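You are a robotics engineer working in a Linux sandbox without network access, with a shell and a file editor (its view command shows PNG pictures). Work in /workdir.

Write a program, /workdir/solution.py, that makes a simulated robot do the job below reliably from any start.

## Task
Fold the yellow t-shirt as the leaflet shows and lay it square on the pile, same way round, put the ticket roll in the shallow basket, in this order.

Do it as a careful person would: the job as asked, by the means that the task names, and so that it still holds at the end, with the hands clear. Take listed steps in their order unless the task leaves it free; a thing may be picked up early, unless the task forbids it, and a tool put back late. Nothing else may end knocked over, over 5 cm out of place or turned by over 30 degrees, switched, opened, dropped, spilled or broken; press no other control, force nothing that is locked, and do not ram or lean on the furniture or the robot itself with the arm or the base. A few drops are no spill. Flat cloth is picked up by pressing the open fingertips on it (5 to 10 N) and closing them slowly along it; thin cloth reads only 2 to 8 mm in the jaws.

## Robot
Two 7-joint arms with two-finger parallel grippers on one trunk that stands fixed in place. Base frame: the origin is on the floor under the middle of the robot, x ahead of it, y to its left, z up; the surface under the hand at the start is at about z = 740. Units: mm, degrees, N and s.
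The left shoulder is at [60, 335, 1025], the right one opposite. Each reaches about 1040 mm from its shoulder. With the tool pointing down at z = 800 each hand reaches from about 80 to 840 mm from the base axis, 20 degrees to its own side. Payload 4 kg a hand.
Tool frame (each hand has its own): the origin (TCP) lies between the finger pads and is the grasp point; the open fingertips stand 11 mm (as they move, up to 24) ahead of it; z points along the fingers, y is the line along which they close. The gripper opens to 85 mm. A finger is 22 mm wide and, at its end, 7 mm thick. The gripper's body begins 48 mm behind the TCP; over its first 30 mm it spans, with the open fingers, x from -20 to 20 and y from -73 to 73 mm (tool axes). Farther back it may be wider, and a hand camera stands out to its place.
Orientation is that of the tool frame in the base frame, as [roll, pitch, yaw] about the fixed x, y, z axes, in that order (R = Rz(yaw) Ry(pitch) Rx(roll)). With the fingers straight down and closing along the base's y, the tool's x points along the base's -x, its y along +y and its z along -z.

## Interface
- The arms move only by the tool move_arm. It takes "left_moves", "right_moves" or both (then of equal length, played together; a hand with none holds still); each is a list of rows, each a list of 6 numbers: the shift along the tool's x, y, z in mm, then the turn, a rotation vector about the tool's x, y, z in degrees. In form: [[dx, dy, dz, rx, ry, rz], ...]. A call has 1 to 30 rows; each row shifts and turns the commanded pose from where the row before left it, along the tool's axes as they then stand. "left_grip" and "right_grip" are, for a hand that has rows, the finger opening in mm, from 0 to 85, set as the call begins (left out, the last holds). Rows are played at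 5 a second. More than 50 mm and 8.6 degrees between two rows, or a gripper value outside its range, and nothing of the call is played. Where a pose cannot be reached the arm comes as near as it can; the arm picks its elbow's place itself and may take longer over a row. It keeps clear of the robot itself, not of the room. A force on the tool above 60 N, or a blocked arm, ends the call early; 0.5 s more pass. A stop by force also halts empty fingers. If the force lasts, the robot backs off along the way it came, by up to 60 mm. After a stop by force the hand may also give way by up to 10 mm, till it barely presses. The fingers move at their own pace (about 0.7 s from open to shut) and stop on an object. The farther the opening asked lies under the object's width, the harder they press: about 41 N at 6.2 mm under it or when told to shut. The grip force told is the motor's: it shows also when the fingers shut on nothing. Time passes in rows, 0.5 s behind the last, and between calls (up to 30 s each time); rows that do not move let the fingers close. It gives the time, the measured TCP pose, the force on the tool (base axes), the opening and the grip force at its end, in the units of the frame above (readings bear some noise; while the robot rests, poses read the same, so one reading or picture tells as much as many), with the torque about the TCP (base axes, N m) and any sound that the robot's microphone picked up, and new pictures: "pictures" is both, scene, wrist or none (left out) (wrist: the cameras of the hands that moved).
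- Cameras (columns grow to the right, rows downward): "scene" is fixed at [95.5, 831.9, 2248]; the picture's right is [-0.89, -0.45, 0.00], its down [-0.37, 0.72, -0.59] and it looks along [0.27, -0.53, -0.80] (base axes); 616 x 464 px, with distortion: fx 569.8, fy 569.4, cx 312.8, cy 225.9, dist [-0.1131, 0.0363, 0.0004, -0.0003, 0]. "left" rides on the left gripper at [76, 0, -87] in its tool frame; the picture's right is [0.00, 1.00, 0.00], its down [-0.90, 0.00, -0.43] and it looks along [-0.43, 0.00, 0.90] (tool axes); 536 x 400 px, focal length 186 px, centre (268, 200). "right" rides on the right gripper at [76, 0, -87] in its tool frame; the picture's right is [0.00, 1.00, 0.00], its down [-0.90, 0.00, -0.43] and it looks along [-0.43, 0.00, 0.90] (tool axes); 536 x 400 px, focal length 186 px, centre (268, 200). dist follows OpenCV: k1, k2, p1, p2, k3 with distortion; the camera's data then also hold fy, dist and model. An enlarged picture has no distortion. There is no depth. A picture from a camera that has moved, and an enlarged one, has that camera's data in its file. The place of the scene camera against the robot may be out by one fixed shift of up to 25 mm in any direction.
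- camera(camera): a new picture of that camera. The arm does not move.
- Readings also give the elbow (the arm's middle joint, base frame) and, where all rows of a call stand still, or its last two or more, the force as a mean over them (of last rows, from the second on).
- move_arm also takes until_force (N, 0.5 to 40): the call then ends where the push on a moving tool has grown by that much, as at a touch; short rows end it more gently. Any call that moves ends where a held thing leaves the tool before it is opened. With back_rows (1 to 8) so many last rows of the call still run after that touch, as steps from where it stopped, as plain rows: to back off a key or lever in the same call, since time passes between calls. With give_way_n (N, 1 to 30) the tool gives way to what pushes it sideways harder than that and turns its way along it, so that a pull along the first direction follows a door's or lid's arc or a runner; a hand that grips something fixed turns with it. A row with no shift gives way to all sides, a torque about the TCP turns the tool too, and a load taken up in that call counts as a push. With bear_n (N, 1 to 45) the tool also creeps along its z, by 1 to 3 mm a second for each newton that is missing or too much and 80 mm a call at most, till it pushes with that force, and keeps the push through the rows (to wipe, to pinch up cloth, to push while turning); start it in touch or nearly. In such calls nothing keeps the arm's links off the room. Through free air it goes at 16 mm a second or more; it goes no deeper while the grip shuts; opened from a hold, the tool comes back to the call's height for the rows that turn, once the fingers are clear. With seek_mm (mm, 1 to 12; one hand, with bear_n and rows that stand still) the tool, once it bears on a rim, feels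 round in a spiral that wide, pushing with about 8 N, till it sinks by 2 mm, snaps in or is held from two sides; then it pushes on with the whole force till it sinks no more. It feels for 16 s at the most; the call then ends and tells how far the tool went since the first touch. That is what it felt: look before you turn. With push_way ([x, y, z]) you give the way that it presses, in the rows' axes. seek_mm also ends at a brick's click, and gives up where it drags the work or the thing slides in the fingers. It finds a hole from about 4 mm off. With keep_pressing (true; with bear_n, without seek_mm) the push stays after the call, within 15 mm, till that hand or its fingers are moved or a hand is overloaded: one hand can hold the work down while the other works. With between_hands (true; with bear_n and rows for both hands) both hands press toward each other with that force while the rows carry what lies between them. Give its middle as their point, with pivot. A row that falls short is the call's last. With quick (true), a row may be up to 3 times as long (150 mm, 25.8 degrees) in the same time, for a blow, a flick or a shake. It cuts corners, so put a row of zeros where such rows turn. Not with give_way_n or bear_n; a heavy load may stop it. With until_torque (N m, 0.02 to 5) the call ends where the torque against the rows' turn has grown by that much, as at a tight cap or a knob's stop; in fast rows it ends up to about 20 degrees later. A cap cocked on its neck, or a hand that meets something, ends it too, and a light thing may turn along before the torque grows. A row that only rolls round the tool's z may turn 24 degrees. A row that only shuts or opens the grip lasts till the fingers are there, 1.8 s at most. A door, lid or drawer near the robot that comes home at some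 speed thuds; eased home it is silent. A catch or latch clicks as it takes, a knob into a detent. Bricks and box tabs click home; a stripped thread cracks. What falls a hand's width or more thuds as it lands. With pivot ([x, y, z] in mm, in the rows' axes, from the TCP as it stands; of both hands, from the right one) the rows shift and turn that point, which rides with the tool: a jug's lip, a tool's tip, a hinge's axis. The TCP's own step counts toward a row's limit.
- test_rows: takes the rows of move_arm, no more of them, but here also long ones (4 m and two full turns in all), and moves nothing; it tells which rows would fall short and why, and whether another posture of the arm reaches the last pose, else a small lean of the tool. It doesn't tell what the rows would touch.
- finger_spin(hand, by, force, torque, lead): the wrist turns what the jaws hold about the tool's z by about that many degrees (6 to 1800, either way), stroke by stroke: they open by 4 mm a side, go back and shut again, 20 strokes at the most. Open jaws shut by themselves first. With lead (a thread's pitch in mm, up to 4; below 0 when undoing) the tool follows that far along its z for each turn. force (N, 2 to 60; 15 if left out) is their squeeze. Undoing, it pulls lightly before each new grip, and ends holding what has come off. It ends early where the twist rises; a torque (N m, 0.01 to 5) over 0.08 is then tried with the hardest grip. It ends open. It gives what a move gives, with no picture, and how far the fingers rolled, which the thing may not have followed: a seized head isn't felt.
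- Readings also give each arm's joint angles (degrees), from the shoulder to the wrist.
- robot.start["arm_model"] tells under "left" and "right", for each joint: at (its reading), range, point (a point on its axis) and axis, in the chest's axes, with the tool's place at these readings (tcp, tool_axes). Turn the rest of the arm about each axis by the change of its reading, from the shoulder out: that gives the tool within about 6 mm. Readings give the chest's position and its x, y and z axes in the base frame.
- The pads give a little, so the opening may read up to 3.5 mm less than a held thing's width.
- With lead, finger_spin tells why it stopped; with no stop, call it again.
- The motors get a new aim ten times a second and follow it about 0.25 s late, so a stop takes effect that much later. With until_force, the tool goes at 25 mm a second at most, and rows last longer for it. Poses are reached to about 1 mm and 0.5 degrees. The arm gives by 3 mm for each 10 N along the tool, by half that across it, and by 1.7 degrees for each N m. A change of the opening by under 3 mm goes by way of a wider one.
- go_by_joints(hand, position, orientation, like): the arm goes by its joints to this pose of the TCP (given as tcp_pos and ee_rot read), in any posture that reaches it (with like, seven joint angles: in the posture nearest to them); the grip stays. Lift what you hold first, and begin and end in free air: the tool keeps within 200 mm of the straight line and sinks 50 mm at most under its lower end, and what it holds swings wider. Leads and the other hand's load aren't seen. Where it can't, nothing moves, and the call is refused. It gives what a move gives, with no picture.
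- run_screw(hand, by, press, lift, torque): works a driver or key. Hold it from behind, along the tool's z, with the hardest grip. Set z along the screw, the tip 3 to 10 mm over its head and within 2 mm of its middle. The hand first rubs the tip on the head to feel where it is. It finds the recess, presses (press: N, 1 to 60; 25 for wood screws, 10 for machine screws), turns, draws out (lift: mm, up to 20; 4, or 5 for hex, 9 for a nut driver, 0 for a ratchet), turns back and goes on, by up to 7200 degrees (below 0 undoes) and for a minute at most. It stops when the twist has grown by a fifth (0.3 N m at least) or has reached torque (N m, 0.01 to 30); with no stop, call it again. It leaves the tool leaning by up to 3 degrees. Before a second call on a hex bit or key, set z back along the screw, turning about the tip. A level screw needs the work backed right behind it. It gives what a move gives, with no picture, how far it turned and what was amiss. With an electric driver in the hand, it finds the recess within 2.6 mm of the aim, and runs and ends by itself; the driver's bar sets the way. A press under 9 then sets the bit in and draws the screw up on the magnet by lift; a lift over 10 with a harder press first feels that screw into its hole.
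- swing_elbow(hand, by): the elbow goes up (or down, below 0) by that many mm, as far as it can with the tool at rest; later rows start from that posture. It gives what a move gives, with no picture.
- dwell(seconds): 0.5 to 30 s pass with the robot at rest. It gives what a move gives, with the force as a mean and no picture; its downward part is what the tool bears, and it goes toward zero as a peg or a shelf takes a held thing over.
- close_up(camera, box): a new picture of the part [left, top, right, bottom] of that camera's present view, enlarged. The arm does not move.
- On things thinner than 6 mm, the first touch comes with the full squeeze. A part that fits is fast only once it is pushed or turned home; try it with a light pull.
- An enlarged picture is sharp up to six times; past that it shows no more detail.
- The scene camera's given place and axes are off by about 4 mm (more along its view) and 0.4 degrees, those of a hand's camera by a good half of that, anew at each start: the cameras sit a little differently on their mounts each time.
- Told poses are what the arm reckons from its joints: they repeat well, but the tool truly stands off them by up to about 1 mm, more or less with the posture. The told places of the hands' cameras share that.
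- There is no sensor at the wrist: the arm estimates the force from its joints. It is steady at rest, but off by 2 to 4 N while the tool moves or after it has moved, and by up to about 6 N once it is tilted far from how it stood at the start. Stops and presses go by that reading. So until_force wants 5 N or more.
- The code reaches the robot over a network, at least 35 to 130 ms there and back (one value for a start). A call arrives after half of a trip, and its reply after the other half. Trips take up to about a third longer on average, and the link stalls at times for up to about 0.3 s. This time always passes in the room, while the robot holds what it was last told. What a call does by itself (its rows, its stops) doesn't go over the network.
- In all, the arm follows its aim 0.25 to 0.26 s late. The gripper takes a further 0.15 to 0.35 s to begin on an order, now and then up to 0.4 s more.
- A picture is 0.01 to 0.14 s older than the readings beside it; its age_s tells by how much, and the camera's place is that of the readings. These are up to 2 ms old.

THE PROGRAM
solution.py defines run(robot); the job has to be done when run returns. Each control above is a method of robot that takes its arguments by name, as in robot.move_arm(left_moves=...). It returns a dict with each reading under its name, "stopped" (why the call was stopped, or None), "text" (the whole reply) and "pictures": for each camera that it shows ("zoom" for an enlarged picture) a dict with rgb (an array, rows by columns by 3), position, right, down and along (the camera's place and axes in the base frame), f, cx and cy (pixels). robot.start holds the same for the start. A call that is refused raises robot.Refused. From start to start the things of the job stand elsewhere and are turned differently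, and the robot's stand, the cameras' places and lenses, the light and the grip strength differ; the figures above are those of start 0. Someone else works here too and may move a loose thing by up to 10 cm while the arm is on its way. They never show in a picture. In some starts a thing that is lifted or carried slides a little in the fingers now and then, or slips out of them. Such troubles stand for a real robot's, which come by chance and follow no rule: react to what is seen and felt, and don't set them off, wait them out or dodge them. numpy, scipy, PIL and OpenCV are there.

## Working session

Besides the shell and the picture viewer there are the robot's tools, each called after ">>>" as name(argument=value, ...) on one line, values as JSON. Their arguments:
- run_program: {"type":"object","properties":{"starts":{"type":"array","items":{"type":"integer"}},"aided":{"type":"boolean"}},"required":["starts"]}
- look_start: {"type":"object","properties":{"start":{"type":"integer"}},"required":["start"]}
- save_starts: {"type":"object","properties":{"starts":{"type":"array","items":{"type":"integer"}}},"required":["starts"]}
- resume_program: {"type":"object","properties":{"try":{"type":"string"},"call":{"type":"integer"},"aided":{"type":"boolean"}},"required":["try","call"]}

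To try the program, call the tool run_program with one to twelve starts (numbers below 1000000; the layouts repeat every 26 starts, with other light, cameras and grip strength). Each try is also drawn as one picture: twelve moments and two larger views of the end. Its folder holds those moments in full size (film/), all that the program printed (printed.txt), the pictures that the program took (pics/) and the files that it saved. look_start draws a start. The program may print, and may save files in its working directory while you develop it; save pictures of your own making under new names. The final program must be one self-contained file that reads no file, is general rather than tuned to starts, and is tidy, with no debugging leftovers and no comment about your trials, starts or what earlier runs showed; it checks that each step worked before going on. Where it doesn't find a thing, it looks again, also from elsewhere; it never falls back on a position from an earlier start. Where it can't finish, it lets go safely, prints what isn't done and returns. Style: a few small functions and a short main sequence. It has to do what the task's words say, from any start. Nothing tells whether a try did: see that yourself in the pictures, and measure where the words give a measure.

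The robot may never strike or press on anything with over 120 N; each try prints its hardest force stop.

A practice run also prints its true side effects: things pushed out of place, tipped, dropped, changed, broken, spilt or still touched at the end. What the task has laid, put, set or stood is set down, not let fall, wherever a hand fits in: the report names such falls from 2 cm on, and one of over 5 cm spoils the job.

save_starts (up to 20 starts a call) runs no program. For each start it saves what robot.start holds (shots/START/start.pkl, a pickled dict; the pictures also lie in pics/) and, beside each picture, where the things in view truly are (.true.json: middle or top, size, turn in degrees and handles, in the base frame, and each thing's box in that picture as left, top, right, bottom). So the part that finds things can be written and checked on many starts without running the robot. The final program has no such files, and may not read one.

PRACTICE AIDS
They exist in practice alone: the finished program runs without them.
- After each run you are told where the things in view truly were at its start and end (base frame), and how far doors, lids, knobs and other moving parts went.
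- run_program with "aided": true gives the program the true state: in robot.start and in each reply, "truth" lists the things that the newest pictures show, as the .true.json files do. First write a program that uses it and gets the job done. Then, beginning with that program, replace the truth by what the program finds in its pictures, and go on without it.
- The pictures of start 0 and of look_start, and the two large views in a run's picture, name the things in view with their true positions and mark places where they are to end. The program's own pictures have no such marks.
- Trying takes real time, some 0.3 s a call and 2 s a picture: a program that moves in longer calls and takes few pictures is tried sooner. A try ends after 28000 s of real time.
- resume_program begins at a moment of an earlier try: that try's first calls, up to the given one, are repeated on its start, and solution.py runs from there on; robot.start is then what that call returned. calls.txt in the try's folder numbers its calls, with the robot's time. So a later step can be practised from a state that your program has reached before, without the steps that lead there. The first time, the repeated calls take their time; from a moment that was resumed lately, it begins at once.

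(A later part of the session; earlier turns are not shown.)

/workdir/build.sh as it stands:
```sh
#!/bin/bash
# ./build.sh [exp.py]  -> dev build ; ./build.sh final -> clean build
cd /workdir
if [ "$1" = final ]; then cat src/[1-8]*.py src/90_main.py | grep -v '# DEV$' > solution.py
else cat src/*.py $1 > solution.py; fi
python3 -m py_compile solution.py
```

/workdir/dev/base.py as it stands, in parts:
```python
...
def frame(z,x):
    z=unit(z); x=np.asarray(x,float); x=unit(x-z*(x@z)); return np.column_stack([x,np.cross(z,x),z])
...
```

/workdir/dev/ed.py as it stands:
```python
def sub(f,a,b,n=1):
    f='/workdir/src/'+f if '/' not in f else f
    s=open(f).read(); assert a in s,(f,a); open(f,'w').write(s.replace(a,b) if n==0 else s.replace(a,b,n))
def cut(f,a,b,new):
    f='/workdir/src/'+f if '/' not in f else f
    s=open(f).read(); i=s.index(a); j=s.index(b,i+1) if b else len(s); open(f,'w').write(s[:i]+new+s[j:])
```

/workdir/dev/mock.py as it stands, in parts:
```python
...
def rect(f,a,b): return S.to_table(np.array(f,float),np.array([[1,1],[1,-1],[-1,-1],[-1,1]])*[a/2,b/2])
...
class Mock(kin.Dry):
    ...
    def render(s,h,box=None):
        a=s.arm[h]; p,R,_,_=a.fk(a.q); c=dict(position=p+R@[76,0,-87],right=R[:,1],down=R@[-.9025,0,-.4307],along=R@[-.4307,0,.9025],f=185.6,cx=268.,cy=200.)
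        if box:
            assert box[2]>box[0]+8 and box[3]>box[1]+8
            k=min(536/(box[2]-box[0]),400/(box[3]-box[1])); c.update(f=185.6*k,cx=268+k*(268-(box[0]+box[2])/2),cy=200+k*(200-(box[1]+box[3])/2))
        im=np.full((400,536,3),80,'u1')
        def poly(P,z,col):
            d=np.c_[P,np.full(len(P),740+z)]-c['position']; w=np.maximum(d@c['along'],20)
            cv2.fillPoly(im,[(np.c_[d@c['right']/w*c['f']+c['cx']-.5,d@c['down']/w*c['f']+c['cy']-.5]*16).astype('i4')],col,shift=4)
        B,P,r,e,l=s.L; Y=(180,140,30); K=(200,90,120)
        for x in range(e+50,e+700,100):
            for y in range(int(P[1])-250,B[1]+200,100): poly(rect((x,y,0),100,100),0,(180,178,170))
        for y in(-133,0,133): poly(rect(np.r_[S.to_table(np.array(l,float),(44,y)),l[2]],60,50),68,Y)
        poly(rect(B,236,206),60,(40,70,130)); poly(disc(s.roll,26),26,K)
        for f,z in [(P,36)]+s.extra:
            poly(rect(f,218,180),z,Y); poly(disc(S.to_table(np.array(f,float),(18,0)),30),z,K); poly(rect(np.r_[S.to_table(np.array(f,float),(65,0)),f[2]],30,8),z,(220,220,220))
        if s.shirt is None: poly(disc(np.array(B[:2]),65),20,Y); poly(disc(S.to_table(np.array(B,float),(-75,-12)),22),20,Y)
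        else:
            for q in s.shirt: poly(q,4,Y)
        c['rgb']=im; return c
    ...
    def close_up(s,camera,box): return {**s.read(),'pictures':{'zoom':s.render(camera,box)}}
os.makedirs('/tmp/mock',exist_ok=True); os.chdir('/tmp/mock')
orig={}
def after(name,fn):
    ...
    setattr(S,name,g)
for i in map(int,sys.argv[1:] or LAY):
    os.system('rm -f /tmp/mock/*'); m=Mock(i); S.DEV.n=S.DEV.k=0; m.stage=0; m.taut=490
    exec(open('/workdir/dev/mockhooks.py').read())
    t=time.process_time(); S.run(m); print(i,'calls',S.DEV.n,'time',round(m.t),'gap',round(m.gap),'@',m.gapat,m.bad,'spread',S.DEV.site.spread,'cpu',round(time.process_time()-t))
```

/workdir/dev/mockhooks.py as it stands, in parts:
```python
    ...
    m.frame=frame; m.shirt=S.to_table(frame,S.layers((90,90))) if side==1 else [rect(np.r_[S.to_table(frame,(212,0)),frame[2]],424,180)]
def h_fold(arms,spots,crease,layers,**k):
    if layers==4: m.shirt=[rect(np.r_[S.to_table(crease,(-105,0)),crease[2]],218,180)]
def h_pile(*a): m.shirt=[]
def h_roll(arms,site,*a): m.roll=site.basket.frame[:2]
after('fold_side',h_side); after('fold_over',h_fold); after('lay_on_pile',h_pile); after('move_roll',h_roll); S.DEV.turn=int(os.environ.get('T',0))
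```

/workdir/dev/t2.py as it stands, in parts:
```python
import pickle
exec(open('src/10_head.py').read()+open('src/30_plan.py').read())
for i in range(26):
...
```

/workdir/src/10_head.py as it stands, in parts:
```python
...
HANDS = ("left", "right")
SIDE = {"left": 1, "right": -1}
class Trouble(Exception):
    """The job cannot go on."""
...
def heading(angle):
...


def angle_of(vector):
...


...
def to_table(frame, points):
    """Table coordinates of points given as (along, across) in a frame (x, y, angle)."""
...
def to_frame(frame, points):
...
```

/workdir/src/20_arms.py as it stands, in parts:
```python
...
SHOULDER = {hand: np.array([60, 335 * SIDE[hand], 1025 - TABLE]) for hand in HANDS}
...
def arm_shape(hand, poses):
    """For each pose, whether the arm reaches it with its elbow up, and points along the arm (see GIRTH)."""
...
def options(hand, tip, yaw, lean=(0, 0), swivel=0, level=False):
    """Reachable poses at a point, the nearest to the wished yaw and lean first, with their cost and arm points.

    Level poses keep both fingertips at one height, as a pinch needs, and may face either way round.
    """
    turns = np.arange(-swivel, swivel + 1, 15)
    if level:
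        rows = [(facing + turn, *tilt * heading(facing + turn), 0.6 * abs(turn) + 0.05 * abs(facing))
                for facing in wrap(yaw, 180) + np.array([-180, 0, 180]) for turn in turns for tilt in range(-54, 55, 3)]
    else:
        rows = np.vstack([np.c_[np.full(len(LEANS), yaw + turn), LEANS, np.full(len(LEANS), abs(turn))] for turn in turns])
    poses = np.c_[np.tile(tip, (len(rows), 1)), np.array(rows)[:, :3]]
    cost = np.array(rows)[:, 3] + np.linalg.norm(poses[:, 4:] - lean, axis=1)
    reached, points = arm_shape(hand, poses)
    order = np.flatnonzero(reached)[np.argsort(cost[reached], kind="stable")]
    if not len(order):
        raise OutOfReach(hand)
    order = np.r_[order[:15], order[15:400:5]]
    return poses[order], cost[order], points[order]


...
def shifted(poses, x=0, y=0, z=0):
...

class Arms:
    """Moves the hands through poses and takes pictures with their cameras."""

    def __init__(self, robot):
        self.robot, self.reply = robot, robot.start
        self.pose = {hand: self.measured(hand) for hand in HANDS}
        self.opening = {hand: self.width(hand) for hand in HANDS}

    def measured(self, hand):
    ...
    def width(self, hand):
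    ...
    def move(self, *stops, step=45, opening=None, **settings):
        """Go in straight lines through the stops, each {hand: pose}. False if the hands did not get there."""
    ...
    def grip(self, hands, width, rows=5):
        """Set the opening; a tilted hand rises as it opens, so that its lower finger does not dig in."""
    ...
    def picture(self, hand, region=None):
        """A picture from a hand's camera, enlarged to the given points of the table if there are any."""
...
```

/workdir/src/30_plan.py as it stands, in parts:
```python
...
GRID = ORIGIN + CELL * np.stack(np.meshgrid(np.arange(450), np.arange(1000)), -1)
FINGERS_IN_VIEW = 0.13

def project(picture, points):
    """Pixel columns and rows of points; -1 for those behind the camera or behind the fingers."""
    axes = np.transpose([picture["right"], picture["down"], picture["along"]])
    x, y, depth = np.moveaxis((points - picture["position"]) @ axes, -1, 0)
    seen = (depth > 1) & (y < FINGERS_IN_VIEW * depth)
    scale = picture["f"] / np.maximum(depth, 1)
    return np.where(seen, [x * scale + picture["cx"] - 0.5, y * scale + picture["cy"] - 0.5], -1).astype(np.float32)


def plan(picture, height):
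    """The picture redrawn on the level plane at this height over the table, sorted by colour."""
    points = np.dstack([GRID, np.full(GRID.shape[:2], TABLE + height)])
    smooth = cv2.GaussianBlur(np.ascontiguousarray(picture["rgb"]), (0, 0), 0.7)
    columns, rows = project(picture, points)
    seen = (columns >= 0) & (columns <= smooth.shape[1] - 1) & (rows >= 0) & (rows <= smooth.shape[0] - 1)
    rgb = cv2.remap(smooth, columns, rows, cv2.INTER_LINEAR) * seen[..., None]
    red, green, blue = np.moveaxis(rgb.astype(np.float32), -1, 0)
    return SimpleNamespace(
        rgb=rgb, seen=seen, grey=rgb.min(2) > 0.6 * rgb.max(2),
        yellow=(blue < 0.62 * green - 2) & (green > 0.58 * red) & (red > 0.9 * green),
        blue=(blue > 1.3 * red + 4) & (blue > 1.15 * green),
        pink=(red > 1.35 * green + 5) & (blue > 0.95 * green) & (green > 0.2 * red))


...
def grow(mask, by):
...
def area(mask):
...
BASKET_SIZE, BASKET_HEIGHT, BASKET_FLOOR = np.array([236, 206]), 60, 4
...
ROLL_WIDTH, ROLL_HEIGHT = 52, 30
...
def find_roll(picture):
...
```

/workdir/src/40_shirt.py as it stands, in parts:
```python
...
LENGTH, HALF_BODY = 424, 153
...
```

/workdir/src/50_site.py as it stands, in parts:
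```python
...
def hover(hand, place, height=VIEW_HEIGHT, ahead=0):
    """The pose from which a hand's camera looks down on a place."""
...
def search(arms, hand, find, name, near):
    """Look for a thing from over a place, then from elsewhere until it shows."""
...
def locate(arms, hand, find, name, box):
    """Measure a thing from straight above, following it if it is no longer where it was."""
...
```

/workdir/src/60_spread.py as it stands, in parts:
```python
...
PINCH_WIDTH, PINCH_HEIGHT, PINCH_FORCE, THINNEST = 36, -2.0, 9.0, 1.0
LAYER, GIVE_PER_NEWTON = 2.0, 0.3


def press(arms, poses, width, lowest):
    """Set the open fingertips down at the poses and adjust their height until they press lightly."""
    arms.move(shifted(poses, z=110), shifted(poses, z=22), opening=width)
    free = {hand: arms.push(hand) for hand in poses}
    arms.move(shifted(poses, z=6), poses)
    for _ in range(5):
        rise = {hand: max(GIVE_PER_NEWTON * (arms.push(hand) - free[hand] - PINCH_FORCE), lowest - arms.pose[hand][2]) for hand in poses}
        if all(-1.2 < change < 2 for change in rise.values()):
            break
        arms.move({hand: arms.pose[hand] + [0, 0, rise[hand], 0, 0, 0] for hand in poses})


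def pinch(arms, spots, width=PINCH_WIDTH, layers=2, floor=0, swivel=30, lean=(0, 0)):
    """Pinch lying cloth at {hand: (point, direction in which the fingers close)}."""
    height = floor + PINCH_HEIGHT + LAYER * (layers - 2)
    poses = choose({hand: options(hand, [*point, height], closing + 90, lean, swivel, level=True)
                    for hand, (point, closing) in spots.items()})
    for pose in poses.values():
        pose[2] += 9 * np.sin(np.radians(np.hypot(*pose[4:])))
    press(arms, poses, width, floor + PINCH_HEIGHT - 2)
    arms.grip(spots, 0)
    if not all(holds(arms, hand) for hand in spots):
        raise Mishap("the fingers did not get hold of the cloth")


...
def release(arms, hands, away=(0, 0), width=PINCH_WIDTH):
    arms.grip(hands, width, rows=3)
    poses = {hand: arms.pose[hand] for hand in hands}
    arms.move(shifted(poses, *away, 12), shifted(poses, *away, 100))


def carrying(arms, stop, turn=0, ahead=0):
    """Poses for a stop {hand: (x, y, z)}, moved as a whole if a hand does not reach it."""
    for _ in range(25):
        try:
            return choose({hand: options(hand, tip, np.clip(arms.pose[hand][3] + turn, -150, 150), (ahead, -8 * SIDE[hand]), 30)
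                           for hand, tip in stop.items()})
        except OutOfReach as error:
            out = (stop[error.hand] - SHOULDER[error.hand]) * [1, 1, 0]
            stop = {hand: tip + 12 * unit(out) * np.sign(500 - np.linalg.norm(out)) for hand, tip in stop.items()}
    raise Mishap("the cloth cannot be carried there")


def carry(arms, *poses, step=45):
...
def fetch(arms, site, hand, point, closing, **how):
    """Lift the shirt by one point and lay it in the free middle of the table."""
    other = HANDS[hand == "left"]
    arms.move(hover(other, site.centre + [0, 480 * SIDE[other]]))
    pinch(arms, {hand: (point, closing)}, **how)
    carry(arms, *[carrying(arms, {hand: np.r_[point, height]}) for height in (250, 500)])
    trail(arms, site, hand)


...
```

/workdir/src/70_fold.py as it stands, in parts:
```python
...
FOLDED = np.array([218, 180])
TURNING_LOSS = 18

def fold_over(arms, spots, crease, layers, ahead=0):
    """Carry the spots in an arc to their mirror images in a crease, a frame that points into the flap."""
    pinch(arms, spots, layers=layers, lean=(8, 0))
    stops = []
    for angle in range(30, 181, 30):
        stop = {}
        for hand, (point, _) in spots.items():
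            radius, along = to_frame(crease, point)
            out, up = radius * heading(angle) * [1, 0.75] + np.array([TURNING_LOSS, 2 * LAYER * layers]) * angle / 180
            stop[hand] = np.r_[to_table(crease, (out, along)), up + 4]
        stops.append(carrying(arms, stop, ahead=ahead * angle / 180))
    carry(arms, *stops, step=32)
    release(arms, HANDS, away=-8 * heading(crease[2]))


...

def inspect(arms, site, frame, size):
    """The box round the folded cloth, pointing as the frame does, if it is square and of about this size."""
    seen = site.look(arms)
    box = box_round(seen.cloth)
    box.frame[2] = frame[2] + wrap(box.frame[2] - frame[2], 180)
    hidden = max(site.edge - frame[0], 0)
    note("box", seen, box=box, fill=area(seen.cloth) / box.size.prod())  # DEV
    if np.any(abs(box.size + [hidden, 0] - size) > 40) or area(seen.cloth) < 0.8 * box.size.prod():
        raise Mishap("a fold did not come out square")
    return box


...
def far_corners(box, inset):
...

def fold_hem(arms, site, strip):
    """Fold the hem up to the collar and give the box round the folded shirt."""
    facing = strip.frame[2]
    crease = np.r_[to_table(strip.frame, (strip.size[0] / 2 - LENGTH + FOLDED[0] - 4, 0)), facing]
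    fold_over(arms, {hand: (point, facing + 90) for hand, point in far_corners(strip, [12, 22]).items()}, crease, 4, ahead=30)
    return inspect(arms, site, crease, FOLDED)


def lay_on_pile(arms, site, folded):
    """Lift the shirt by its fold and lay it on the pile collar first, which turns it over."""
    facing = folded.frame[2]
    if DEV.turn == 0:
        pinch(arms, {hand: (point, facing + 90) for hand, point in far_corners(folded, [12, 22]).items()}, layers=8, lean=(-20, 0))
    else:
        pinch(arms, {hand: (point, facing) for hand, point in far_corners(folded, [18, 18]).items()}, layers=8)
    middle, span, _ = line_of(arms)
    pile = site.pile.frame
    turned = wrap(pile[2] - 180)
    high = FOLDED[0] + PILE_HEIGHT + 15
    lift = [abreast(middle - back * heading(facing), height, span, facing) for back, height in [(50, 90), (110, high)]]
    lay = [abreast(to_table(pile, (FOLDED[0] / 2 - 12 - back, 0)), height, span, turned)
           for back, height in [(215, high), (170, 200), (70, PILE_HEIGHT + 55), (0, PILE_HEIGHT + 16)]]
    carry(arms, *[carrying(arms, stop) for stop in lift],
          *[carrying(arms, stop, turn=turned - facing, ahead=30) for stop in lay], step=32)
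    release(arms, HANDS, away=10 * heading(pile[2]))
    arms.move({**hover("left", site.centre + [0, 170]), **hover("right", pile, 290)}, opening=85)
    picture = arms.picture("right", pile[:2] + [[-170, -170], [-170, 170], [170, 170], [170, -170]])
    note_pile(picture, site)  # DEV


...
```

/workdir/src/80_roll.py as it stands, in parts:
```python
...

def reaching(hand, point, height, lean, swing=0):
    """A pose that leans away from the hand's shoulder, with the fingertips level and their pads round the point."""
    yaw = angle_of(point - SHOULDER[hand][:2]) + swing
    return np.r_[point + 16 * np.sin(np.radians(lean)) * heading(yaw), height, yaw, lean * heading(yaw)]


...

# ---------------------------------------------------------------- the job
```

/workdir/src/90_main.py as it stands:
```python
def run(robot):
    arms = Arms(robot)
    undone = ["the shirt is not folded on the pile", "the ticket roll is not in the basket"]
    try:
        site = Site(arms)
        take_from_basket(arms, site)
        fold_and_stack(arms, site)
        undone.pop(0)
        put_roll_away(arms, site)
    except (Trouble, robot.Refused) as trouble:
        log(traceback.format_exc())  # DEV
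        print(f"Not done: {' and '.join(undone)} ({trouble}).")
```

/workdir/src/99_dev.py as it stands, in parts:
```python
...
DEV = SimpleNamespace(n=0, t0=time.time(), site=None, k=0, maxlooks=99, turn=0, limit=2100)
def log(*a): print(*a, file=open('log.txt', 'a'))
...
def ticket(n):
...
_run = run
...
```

```bash
cd /workdir && python3 - <<'E'
import sys; sys.path.insert(0,'dev')
from ed import *
sub('dev/mock.py',"for q in s.shirt: poly(q,4,Y)","for q in s.shirt: poly(np.maximum(q,[e,-9999]),4,Y)")
sub('dev/mock.py',"t=time.process_time(); S.run(m);","t=time.process_time(); S.run(m); os.system(f'cp log.txt /tmp/mocklog{i}.txt');")
E
python3 dev/mock.py 1 5 19 2>&1 | cut -c1-200; sed -n '/^73 /,/^82 /p' /tmp/mocklog1.txt; echo; sed -n '/^63 /,/^90 /p' /tmp/mocklog5.txt; echo; sed -n '/^63 /,/^69 /p;/^107 /,/^115 /p' /tmp/mocklog19.txt
```

```text
1 calls 130 time 209 gap -14 @ 79 [] spread [292.    5.3   4. ] cpu 14
Not done: the shirt is not folded on the pile and the ticket roll is not in the basket (the shirt did not come out neatly folded).
5 calls 281 time 451 gap -85 @ 88 ['right out of reach row 0 9 2@67', 'right out of reach row 0 27 6@115', 'right out of reach row 0 25 6@117', 'right out of reach row 0 16 5@131', 'right out of reach
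19 calls 130 time 205 gap 3 @ 79 ['left out of reach row 0 8 1@125'] spread [286.    7.9  16. ] cpu 15
73 [10|115.2] g>fold_over>carry l[685  91 776][-86   0  -9] F[0 0 0] w4 r[420   1 776][-86   0   9] F[0 0 0] w4 
74 [10|116.5] fold_over>release>grip l[685  91 776][-86   0  -9] F[0 0 0] w36.0 r[420   1 776][-86   0   9] F[0 0 0] w36.0 
75 [10|117.8] g>fold_over>release l[686  83 876][-86   0  -9] F[0 0 0] w36.0 r[421  -7 876][-86   0   9] F[0 0 0] w36.0 
76 [10|120.9] fold_and_stack>fold_sides>look l[ 436  190 1114][0 0 0] F[0 0 0] w85.0 r[ 436 -150 1114][0 0 0] F[0 0 0] w85.0 
## n078_side area 106268.0 print 0.0 {'fit': (0.988, array([292.2,   4.8,   4.2,  89.7,  88. ]))}
79 [11|124.4] fold_over>pinch>press l[ 435 -188  785][-86   1  -9] F[0 0 0] w36.0 r[ 700 -111  784][-86   0   3] F[0 0 0] w36.0 
80 [11|125.5] fold_over>pinch>press l[ 435 -188  763][-86   1  -9] F[0 0 0] w36.0 r[ 700 -111  762][-86   0   3] F[0 0 0] w36.0 
81 [11|126.4] fold_over>pinch>press l[ 435 -188  760][-86   1  -9] F[0 0 0] w36.0 r[ 700 -111  760][-86   0   3] F[0 0 0] w36.0 
82 [11|128.1] fold_over>pinch>grip l[ 435 -188  760][-86   1  -9] F[0 0 0] w4 r[ 700 -111  760][-86   0   3] F[0 0 0] w4 

63 [22|95.4] g>lift_and_lay>carry l[ 728 -111  872][  0  15 -15] F[0 0 0] w4 r[ 734 -375  874][0 0 9] F[0 0 0] w4 
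64 [23|102.1] g>lift_and_lay>carry l[ 704 -110  802][  0   9 -16] F[0 0 0] w4 r[ 708 -374  803][0 0 9] F[0 0 0] w4 
65 [23|103.2] g>lift_and_lay>carry l[ 748 -109  767][  0  15 -18] F[0 0 0] w4 r[ 754 -374  769][0 0 9] F[0 0 0] w4 
66 [23|104.5] lift_and_lay>release>grip l[ 748 -109  772][  0  15 -18] F[0 0 0] w36.0 r[ 754 -374  771][0 0 9] F[0 0 0] w36.0 
67 [23|105.4] g>lift_and_lay>release l[ 756 -109  784][  0  15 -18] F[0 0 0] w36.0 r[ 760 -365  783][2 0 9] F[0 0 0] w36.0  !! right out of reach row 0 9 2
68 [23|108.1] fold_and_stack>spread_out>look l[ 483  -72 1114][ 0  0 -3] F[0 0 0] w85.0 r[ 483 -413 1114][0 0 0] F[0 0 0] w85.0 
## n070_spread area 137332.0 print 0.0 {'flat': (0.988, array([ 337.1, -235.3,   -0.2,    0. ,  400. ])), 'creased': (0.981, array([ 337.1, -235.3, -360.2,  293.4,  220. ]))}
71 [24|112.2] fold_over>pinch>press l[733 -83 786][105   6 -23] F[0 0 0] w36.0 r[466 -30 784][90  0  0] F[0 0 0] w36.0 
72 [24|113.3] fold_over>pinch>press l[733 -83 764][105   6 -23] F[0 0 0] w36.0 r[466 -30 762][90  0  0] F[0 0 0] w36.0 
73 [24|114.2] fold_over>pinch>press l[733 -83 761][105   6 -23] F[0 0 0] w36.0 r[466 -30 760][90  0  0] F[0 0 0] w36.0 
74 [24|115.1] fold_over>pinch>press l[733 -83 758][105   6 -23] F[0 0 0] w36.0 r[466 -30 760][90  0  0] F[0 0 0] w36.0 
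75 [24|116.8] fold_over>pinch>grip l[733 -83 758][105   6 -23] F[0 0 0] w4 r[466 -30 760][90  0  0] F[0 0 0] w4 
76 [25|119.9] g>fold_over>carry l[ 729 -173  773][105  15 -24] F[0 0 0] w4 r[ 465 -247  776][90  0  9] F[0 0 0] w4 
77 [25|121.2] fold_over>release>grip l[ 729 -173  775][105  15 -24] F[0 0 0] w36.0 r[ 465 -247  776][90  0  9] F[0 0 0] w36.0 
78 [25|122.5] g>fold_over>release l[ 729 -181  875][105  15 -24] F[0 0 0] w36.0 r[ 465 -255  876][90  0  9] F[0 0 0] w36.0 
79 [25|126.2] fold_and_stack>fold_sides>look l[ 483  -72 1114][ 0  0 -3] F[0 0 0] w85.0 r[ 483 -413 1114][0 0 0] F[0 0 0] w85.0 
## n081_side area 106292.0 print 0.0 {'fit': (0.997, array([ 337.1, -234.3,   -0.2,   90. ,   88. ]))}
82 [25|129.9] fold_over>pinch>press l[ 464 -427  785][ 90   0 -36] F[0 0 0] w36.0 r[ 735 -380  784][90  0  0] F[0 0 0] w36.0 
83 [25|131.0] fold_over>pinch>press l[ 464 -427  763][ 90   0 -36] F[0 0 0] w36.0 r[ 735 -380  762][90  0  0] F[0 0 0] w36.0 
84 [25|131.9] fold_over>pinch>press l[ 464 -427  760][ 90   0 -36] F[0 0 0] w36.0 r[ 735 -380  760][90  0  0] F[0 0 0] w36.0 
85 [25|132.8] fold_over>pinch>press l[ 464 -427  757][ 90   0 -36] F[0 0 0] w36.0 r[ 735 -380  760][90  0  0] F[0 0 0] w36.0 
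86 [25|133.7] fold_over>pinch>press l[ 464 -427  755][ 90   0 -36] F[0 0 0] w36.0 r[ 735 -380  760][90  0  0] F[0 0 0] w36.0 
87 [25|135.4] fold_over>pinch>grip l[ 464 -427  756][ 90   0 -36] F[0 0 0] w4 r[ 735 -380  760][90  0  0] F[0 0 0] w4 
88 [26|138.5] g>fold_over>carry l[ 465 -225  776][90  0 -9] F[0 0 0] w4 r[ 735 -295  776][90  0  9] F[0 0 0] w4 
89 [26|139.8] fold_over>release>grip l[ 465 -225  776][90  0 -9] F[0 0 0] w36.0 r[ 735 -295  776][90  0  9] F[0 0 0] w36.0 
90 [26|141.1] g>fold_over>release l[ 465 -217  876][90  0 -9] F[0 0 0] w36.0 r[ 735 -287  876][90  0  9] F[0 0 0] w36.0 

63 [58|101.4] g>lift_and_lay>carry l[651 248 769][16  0 -9] F[0 0 0] w4 r[720  -3 769][16  3  9] F[0 0 0] w4 
64 [58|102.7] lift_and_lay>release>grip l[651 248 771][16  0 -9] F[0 0 0] w36.0 r[720  -3 771][16  3  9] F[0 0 0] w36.0 
65 [58|104.0] g>lift_and_lay>release l[659 250 871][16  0 -9] F[0 0 0] w36.0 r[727  -1 871][16  3  9] F[0 0 0] w36.0 
66 [58|106.5] fold_and_stack>spread_out>look l[ 423  236 1114][0 0 0] F[0 0 0] w85.0 r[ 423 -104 1114][0 0 0] F[0 0 0] w85.0 
## n068_spread area 135280.0 print 0.0 {'flat': (0.987, array([286.4,   7.5,  16.1,   0. , 400. ])), 'creased': (0.984, array([285.8,   8.4,  15.8,   1.2, 213. ]))}
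69 [59|109.6] fold_over>pinch>press l[629 257 784][-74   1  -3] F[0 0 0] w36.0 r[352 242 784][-74   1  -3] F[0 0 0] w36.0 
107 [62|164.0] lay_on_pile>pinch>press l[477 133 765][ 16 -17  -5] F[0 0 0] w36.0 r[517  -1 765][  1 -21  -1] F[0 0 0] w36.0 
108 [62|164.9] lay_on_pile>pinch>press l[477 133 762][ 16 -17  -5] F[0 0 0] w36.0 r[517  -1 762][  1 -21  -1] F[0 0 0] w36.0 
109 [62|166.6] lay_on_pile>pinch>grip l[477 133 762][ 16 -17  -5] F[0 0 0] w4 r[517  -1 762][  1 -21  -1] F[0 0 0] w4 
110 [63|173.3] g>lay_on_pile>carry l[ 509 -238  919][-23  30  -9] F[0 0 0] w4 r[ 457 -372  920][-38  26   9] F[0 0 0] w4 
111 [63|175.2] g>lay_on_pile>carry l[ 390 -187  818][-23  30  -9] F[0 0 0] w4 r[ 344 -325  820][-38   9  18] F[0 0 0] w4 
112 [63|176.5] lay_on_pile>release>grip l[ 390 -187  819][-23  30  -9] F[0 0 0] w36.0 r[ 344 -325  826][-38   9  18] F[0 0 0] w36.0 
113 [63|177.8] g>lay_on_pile>release l[ 380 -183  919][-23  30  -9] F[0 0 0] w36.0 r[ 335 -322  926][-38   9  18] F[0 0 0] w36.0 
114 [63|180.7] fold_and_stack>g>lay_on_pile l[ 423  236 1114][0 0 0] F[0 0 0] w85.0 r[ 399 -292 1054][0 0 0] F[0 0 0] w85.0 
## n115_pile area 36532.0 print 2548.0 {'pile': (array([ 463.8, -292.1,  157. ]), array([219.6, 181.7]))}
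116 [63|183.0] put_roll_away r[ 335 -620 1114][0 0 0] F[0 0 0] w85.0 
117 [63|184.9] put_roll_away>locate l[ 416  459 1054][0 0 0] F[0 0 0] w85.0 
119 [63|188.8] put_roll_away>locate l[ 673 -158 1051][  0  24 -15] F[0 0 0] w85.0 
## roll [ 748. -164.   45.] [51.9 51.9]
121 [63|191.5] put_roll_away>g>move_roll l[ 742 -160  792][-36  49 -35] F[0 0 0] w80 
122 [63|193.4] put_roll_away>g>move_roll l[ 742 -160  764][-36  49 -35] F[0 0 0] w80 
123 [63|195.1] g>move_roll>grip l[ 742 -160  764][-36  49 -35] F[0 0 0] w50 
124 [63|196.6] put_roll_away>g>move_roll l[ 678 -113  884][-36  49 -35] F[0 0 0] w50 
125 [63|198.7] put_roll_away>g>move_roll l[507 114 901][-25  53 -25] F[0 0 0] w50  !! left out of reach row 0 8 1
126 [63|200.4] g>move_roll>grip l[507 114 901][-25  53 -25] F[0 0 0] w80.0 
127 [63|201.7] put_roll_away>g>move_roll l[507 114 991][-25  53 -25] F[0 0 0] w80.0 
128 [63|202.6] put_roll_away r[ 335 -620 1114][0 0 0] F[0 0 0] w85.0 
129 [64|205.1] put_roll_away>locate l[ 416  459 1054][0 0 0] F[0 0 0] w80.0 
```

```bash
cd /workdir && python3 - <<'E'
import sys; sys.path.insert(0,'dev')
from ed import *
sub('20_arms.py','order = np.r_[order[:15], order[15:400:5]]','order = order[np.unique(np.geomspace(1, len(order), 130).astype(int)) - 1]')
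sub('20_arms.py','''class Arms:''','''def raised(poses, by):
    """The poses higher up and a little nearer to the robot, so that they stay within reach."""
    return shifted(poses, x=-0.2 * by, z=by)


class Arms:''')
sub('30_plan.py','def project(picture, points):','def project(picture, points, lowest):')
sub('30_plan.py','those behind the camera or behind the fingers','those behind the camera or too low in the picture')
sub('30_plan.py','(y < FINGERS_IN_VIEW * depth)','(y < lowest * depth)')
sub('30_plan.py','def plan(picture, height):','def plan(picture, height, lowest=FINGERS_IN_VIEW):')
sub('30_plan.py','project(picture, points)\n','project(picture, points, lowest)\n')
sub('60_spread.py','LAYER, GIVE_PER_NEWTON = 2.0, 0.3\n','LAYER, GIVE_PER_NEWTON = 2.0, 0.3\nUPRIGHT, APART = dict.fromkeys(HANDS, (0, 0)), {hand: (0, -8 * SIDE[hand]) for hand in HANDS}\n')
sub('60_spread.py','shifted(poses, z=110), shifted','raised(poses, 110), shifted(poses, z=66), shifted')
sub('60_spread.py','swivel=30, lean=(0, 0)):','leans=UPRIGHT):')
sub('60_spread.py','closing + 90, lean, swivel, level','closing + 90, leans[hand], 30, level')
sub('60_spread.py','''    poses = {hand: arms.pose[hand] for hand in hands}
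    arms.move(shifted(poses, *away, 12), shifted(poses, *away, 100))''','''    poses = shifted({hand: arms.pose[hand] for hand in hands}, *away, 15)
    arms.move(poses, shifted(poses, z=25), raised(poses, 80))''')
sub('60_spread.py','turn=0, ahead=0):','turn=0, leans=APART):')
sub('60_spread.py','(ahead, -8 * SIDE[hand]), 30)','leans[hand], 30)')
sub('60_spread.py','for height in (250, 500)','for height in (250, 520)')
cut('70_fold.py','def fold_over','def inspect','''def swing(arms, points, crease, angles, layers, leans):
    """Carry held points of a flap through an arc about its crease, a frame that points into the flap."""
    stops = []
    for angle in angles:
        stop = {}
        for hand, point in points.items():
            radius, along = to_frame(crease, point)
            out, up = radius * heading(angle) * [1, 0.75] + np.array([TURNING_LOSS, 2 * LAYER * layers]) * angle / 180
            stop[hand] = np.r_[to_table(crease, (out, along)), up + 3]
        stops.append(carrying(arms, stop, leans=leans))
    carry(arms, *stops, step=32)


def fold_side(arms, frame, side, distance):
    """Fold a sleeve and side over onto the back; the hand of that side takes the hem, the other one the sleeve."""
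    near, far = HANDS[::-side]
    points = {near: to_table(frame, (128, side * 206)), far: to_table(frame, (LENGTH - 26, side * (HALF_BODY - 9)))}
    crease = np.r_[to_table(frame, (0, side * distance)), frame[2] + side * 90]
    pinch(arms, {hand: (point, frame[2]) for hand, point in points.items()}, leans={near: (0, 24 * side), far: (0, -12 * side)})
    swing(arms, points, crease, range(30, 181, 30), 2, {near: (0, 36 * side), far: (0, 0)})
    release(arms, HANDS, away=-8 * heading(crease[2]))


''')
cut('70_fold.py','def fold_hem','def lay_on_pile','''def collar_beyond(arms, crease):
    """How far the collar lies from the crease, as seen past the fingers while they hold the hem over it."""
    along, across = np.moveaxis(to_frame(crease, GRID), -1, 0)
    window = (abs(across) < 80) & (abs(along + FOLDED[0]) < 60)
    cloth = np.any([plan(arms.picture(hand), 4, lowest=1).yellow for hand in HANDS], 0)
    cloth = grow(grow(cloth & window, -3), 3)
    return -np.sort(along[cloth])[20] if area(cloth) > 400 else FOLDED[0]


def fold_hem(arms, site, strip):
    """Fold the hem up to the collar, first drawing that onto the table if it hangs over. Gives the box round the result."""
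    facing, forward = strip.frame[2], dict(left=(25, -8), right=(25, 8))
    points = far_corners(strip, [12, 22])
    collar = to_table(strip.frame, (strip.size[0] / 2 - LENGTH, 0))
    pinch(arms, {hand: (point, facing + 90) for hand, point in points.items()}, layers=4, leans=dict.fromkeys(HANDS, (6, 0)))
    if pull := max(site.edge + 15 - collar[0], 0):
        carry(arms, carrying(arms, {hand: np.r_[point + 0.55 * pull * heading(facing), pull + 15] for hand, point in points.items()}))
    points = {hand: point + pull * heading(facing) for hand, point in points.items()}
    crease = np.r_[collar + (pull + FOLDED[0] - 4) * heading(facing), facing]
    swing(arms, points, crease, (45, 80, 120), 4, forward)
    slid = (FOLDED[0] - 4 - collar_beyond(arms, crease)) * heading(facing)
    log("## slid", slid, "pull", pull)  # DEV
    swing(arms, {hand: point + slid for hand, point in points.items()}, crease + [*slid, 0], (150, 180), 4, forward)
    release(arms, HANDS, away=-8 * heading(facing))
    return inspect(arms, site, crease, FOLDED)


''')
sub('70_fold.py','layers=8, lean=(-20, 0))','layers=8, leans=dict.fromkeys(HANDS, (-25, 0)))')
sub('70_fold.py','turn=turned - facing, ahead=30)','turn=turned - facing, leans=dict(left=(30, -8), right=(30, 8)))')
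cut('80_roll.py','def reaching','# ---------------------------------------------------------------- the job','''ROLL_GRASP_HEIGHT = 10


def reaching(hand, point, lean):
    """A pose with the finger pads round a roll at this point, leaning by so much, if possible away from the shoulder."""
    for swivel in (0, 15, -15, 30, -30, 45, -45, 60, -60):
        yaw = angle_of(point - SHOULDER[hand][:2]) + swivel
        pose = {hand: np.r_[point + 12 * np.sin(np.radians(lean)) * heading(yaw), ROLL_GRASP_HEIGHT, yaw, lean * heading(yaw)]}
        if arm_shape(hand, np.array([pose[hand], raised(pose, 100)[hand]]))[0].all():
            return pose
    return None


def route(site):
    """The hand that takes the roll to the basket, and its poses at the roll, halfway and at the basket."""
    roll, basket = site.roll.frame[:2], site.basket.frame[:2]
    halfway = np.array([site.centre[0] + 40, 0.75 * roll[1] + 0.25 * basket[1]])
    for lean in range(24, 58, 3):
        for hand in HANDS[::-1]:
            if all(poses := [reaching(hand, point, lean) for point in (roll, halfway, basket)]):
                return hand, poses
    raise Trouble("no hand reaches both the ticket roll and the basket")


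def move_roll(arms, hand, grasp, halfway, place):
    """Carry the roll low over the table and set it down in the middle of the basket."""
    arms.move(raised(grasp, 110), shifted(grasp, z=30), opening=80)
    if arms.move(grasp, step=5, until_force=8):
        arms.grip([hand], ROLL_WIDTH - 8)
    if abs(arms.width(hand) - ROLL_WIDTH) < 6 and arms.move(
            shifted(grasp, z=20), raised(grasp, 85), raised(halfway, 85), raised(place, 85), shifted(place, z=BASKET_FLOOR + 12)):
        arms.move(shifted(place, z=BASKET_FLOOR - 3), step=3, until_force=6)
    arms.grip([hand], 80)
    arms.move(shifted({hand: arms.pose[hand]}, z=35), raised({hand: arms.pose[hand]}, 100))


def put_roll_away(arms, site):
    """Put the roll in the basket, looking afresh each time, until it is seen lying there."""
    for _ in range(6):
        site.roll = site.roll or search(arms, "right", find_roll, "ticket roll", site.pile.frame[:2] + [150, 0])
        hand = route(site)[0]
        other = HANDS[hand == "left"]
        arms.move(hover(other, (400, 620 * SIDE[other])))
        site.basket = locate(arms, hand, find_basket, "basket", site.basket)
        if (inside := find_roll(site.basket.picture)) and np.all(abs(to_frame(site.basket.frame, inside.frame[:2])) < BASKET_SIZE / 2):
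            return
        site.roll = locate(arms, hand, find_roll, "ticket roll", site.roll)
        log("## roll", site.roll.frame, site.roll.size)  # DEV
        if route(site)[0] == hand:
            move_roll(arms, hand, *route(site)[1])
    raise Trouble("the ticket roll could not be put in the basket")


''')
cut('dev/mockhooks.py','def h_fold','def h_pile','''def h_fold(arms,pts,crease,angles,layers,leans):
    if layers==4 and 180 in angles: m.shirt=[rect(np.r_[S.to_table(crease,(-105,0)),crease[2]],218,180)]
''')
sub('dev/mockhooks.py',"after('fold_over'","after('swing'")
open('dev/mockhooks.py','a').write("S.collar_beyond=lambda *a:214\n")
E
./build.sh && (python3 dev/mock.py 0 1 5 6 8 9 12 15 17 18 19 21 2>&1 | cut -c1-320| tail -40)
```

```text
  File "/workdir/dev/mock.py", line 66, in g
    def g(*a,**k): r=f(*a,**k); fn(*a,**k); return r
                                ~~^^^^^^^^
  File "<string>", line 17, in h_roll
AttributeError: 'str' object has no attribute 'basket'

17 calls 118 time 194 gap 35 @ 79 [] spread [268. -95.   0.] cpu 11
~~~~~~~~~^^^^^^^^^^^^
  File "/workdir/solution.py", line 968, in put_roll_away
    move_roll(arms, hand, *route(site)[1])
    ~~~~~~~~~^^^^^^^^^^^^^^^^^^^^^^^^^^^^^
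  File "/workdir/dev/mock.py", line 66, in g
    def g(*a,**k): r=f(*a,**k); fn(*a,**k); return r
                                ~~^^^^^^^^
  File "<string>", line 17, in h_roll
AttributeError: 'str' object has no attribute 'basket'

18 calls 118 time 196 gap 36 @ 82 [] spread [ 280.  -180.1    0. ] cpu 11
~~~~~~~~~^^^^^^^^^^^^
  File "/workdir/solution.py", line 968, in put_roll_away
    move_roll(arms, hand, *route(site)[1])
    ~~~~~~~~~^^^^^^^^^^^^^^^^^^^^^^^^^^^^^
  File "/workdir/dev/mock.py", line 66, in g
    def g(*a,**k): r=f(*a,**k); fn(*a,**k); return r
                                ~~^^^^^^^^
  File "<string>", line 17, in h_roll
AttributeError: 'str' object has no attribute 'basket'

19 calls 118 time 190 gap 29 @ 68 [] spread [286.    7.9  16. ] cpu 11
~~~~~~~~~^^^^^^^^^^^^
  File "/workdir/solution.py", line 968, in put_roll_away
    move_roll(arms, hand, *route(site)[1])
    ~~~~~~~~~^^^^^^^^^^^^^^^^^^^^^^^^^^^^^
  File "/workdir/dev/mock.py", line 66, in g
    def g(*a,**k): r=f(*a,**k); fn(*a,**k); return r
                                ~~^^^^^^^^
  File "<string>", line 17, in h_roll
AttributeError: 'str' object has no attribute 'basket'

21 calls 116 time 190 gap 35 @ 77 [] spread [238.  25.   0.] cpu 11
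```

```bash
cd /workdir && sed -i 's/def h_roll(arms,site,\*a): m.roll=site/def h_roll(*a): m.roll=S.DEV.site/' dev/mockhooks.py && sed -i "s#/tmp/mock'#/tmp/mock'+os.environ.get('M','')#g; s#rm -f /tmp/mock/\*#rm -f log.txt n*.png n*.pkl#" dev/mock.py && cat > mockall.sh <<'E'
#!/bin/bash
cd /workdir; export OMP_NUM_THREADS=1 OPENBLAS_NUM_THREADS=1
(M=b python3 dev/mock.py 0 1 5 6 8 9 & python3 dev/mock.py 12 15 17 18 19 21; wait) 2>&1 | cut -c1-300 | tail -30
E
chmod +x mockall.sh; ./mockall.sh
```

```text
12 calls 125 time 203 gap 39 @ 82 [] spread [ 400. -190.    0.] cpu 13
15 calls 121 time 198 gap 22 @ 57 [] spread [188.  229.6  -4. ] cpu 14
17 calls 121 time 198 gap 35 @ 79 [] spread [268. -95.   0.] cpu 12
18 calls 121 time 199 gap 36 @ 82 [] spread [ 280.  -180.1    0. ] cpu 12
19 calls 121 time 194 gap 29 @ 68 [] spread [286.    7.9  16. ] cpu 15
21 calls 119 time 194 gap 35 @ 77 [] spread [238.  25.   0.] cpu 15
Not done: the shirt is not folded on the pile and the ticket roll is not in the basket (the shirt did not come out neatly folded).
0 calls 281 time 476 gap -88 @ 102 ['right out of reach row 0 12 3@99', 'right out of reach row 0 6 1@101', 'right out of reach row 0 5 1@115', 'right out of reach row 0 31 9@117', 'right out of reach row 0 5 1@131', 'right out of reach row 0 31 9@133', 'right out of reach row 0 5 1@147', 'right out
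1 calls 121 time 195 gap 36 @ 79 [] spread [292.    5.3   4. ] cpu 12
5 calls 124 time 199 gap 37 @ 82 [] spread [ 338.  -243.2    0. ] cpu 11
6 calls 121 time 195 gap 38 @ 99 [] spread [392.  -14.8   8. ] cpu 13
8 calls 119 time 194 gap 35 @ 78 [] spread [280.  -87.8   0. ] cpu 10
9 calls 122 time 198 gap 36 @ 82 [] spread [ 286.  -191.8  -12. ] cpu 10
```

```bash
cd /workdir && grep -m12 '##\|MISH' /tmp/mocklog0.txt | cut -c1-250; cat > exp.py <<'E'
def experiment(robot):
    DEV.turn = ticket('a') % 2; log('## turn', DEV.turn)
    _run(robot)
E
./build.sh exp.py
```

```text
## site [460.2 148.3  78. ] [ 450.8 -504.8  196.1] [219.9 182.3] None 292.0 [ 653.8 -108.   -10.1] spread [ 208.  -144.8   -8. ]
## site [459.9 148.1  78.1] [ 450.8 -504.8  196.1] [219.9 182.3] None 292.0 [ 653.8 -108.   -10.1] spread [ 208.  -144.8   -8. ]
## site [459.9 148.   78. ] [ 450.8 -504.8  196.1] [219.9 182.3] None 292.0 [ 653.8 -108.   -10.1] spread [ 208.  -144.8   -8. ]
## n030_spread area 37848.0 print 0.0 {'flat': (0.516, array([ 425. ,  -71.2, -133.8,    0. ,  400. ])), 'creased': (0.64, array([ 482.3, -351.2, -221.4,   90. ,    0. ]))}
## n042_spread area 96556.0 print 0.0 {'flat': (0.767, array([ 511.8,  -14.4, -118.9,    0. ,  400. ])), 'creased': (0.992, array([ 545. , -295.7, -215. ,   39.9,   63. ]))}
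## n054_spread area 100288.0 print 0.0 {'flat': (0.937, array([ 168.2, -140.9,   -8.1,    0. ,  400. ])), 'creased': (0.98, array([ 167.8, -140.9, -368.1,  185.1,   99. ]))}
## n065_side area 74576.0 print 0.0 {'fit': (0.932, array([ 167.2, -139.9,   -8.1,   89.7,   88. ]))}
## n076_box area 54528.0 print 0.0 {'box': (array([ 432.3, -169.5,  -11. ]), array([325.1, 182. ])), 'fill': np.float64(0.9213971218548487)}
## slid [ 0. -0.] pull 131.36548171643682
## n090_box area 39488.0 print 0.0 {'box': (array([ 411.8, -165.5,  -10.8]), array([221. , 182.4])), 'fill': np.float64(0.9797909560052201)}
!! MISHAP the cloth slipped or the hands were stopped
## n108_spread area 37968.0 print 0.0 {'flat': (0.518, array([ 415.6,  -65.3, -131.4,    0. ,  400. ])), 'creased': (0.644, array([ 482.7, -347.9, -221. ,   90. ,    0. ]))}
```

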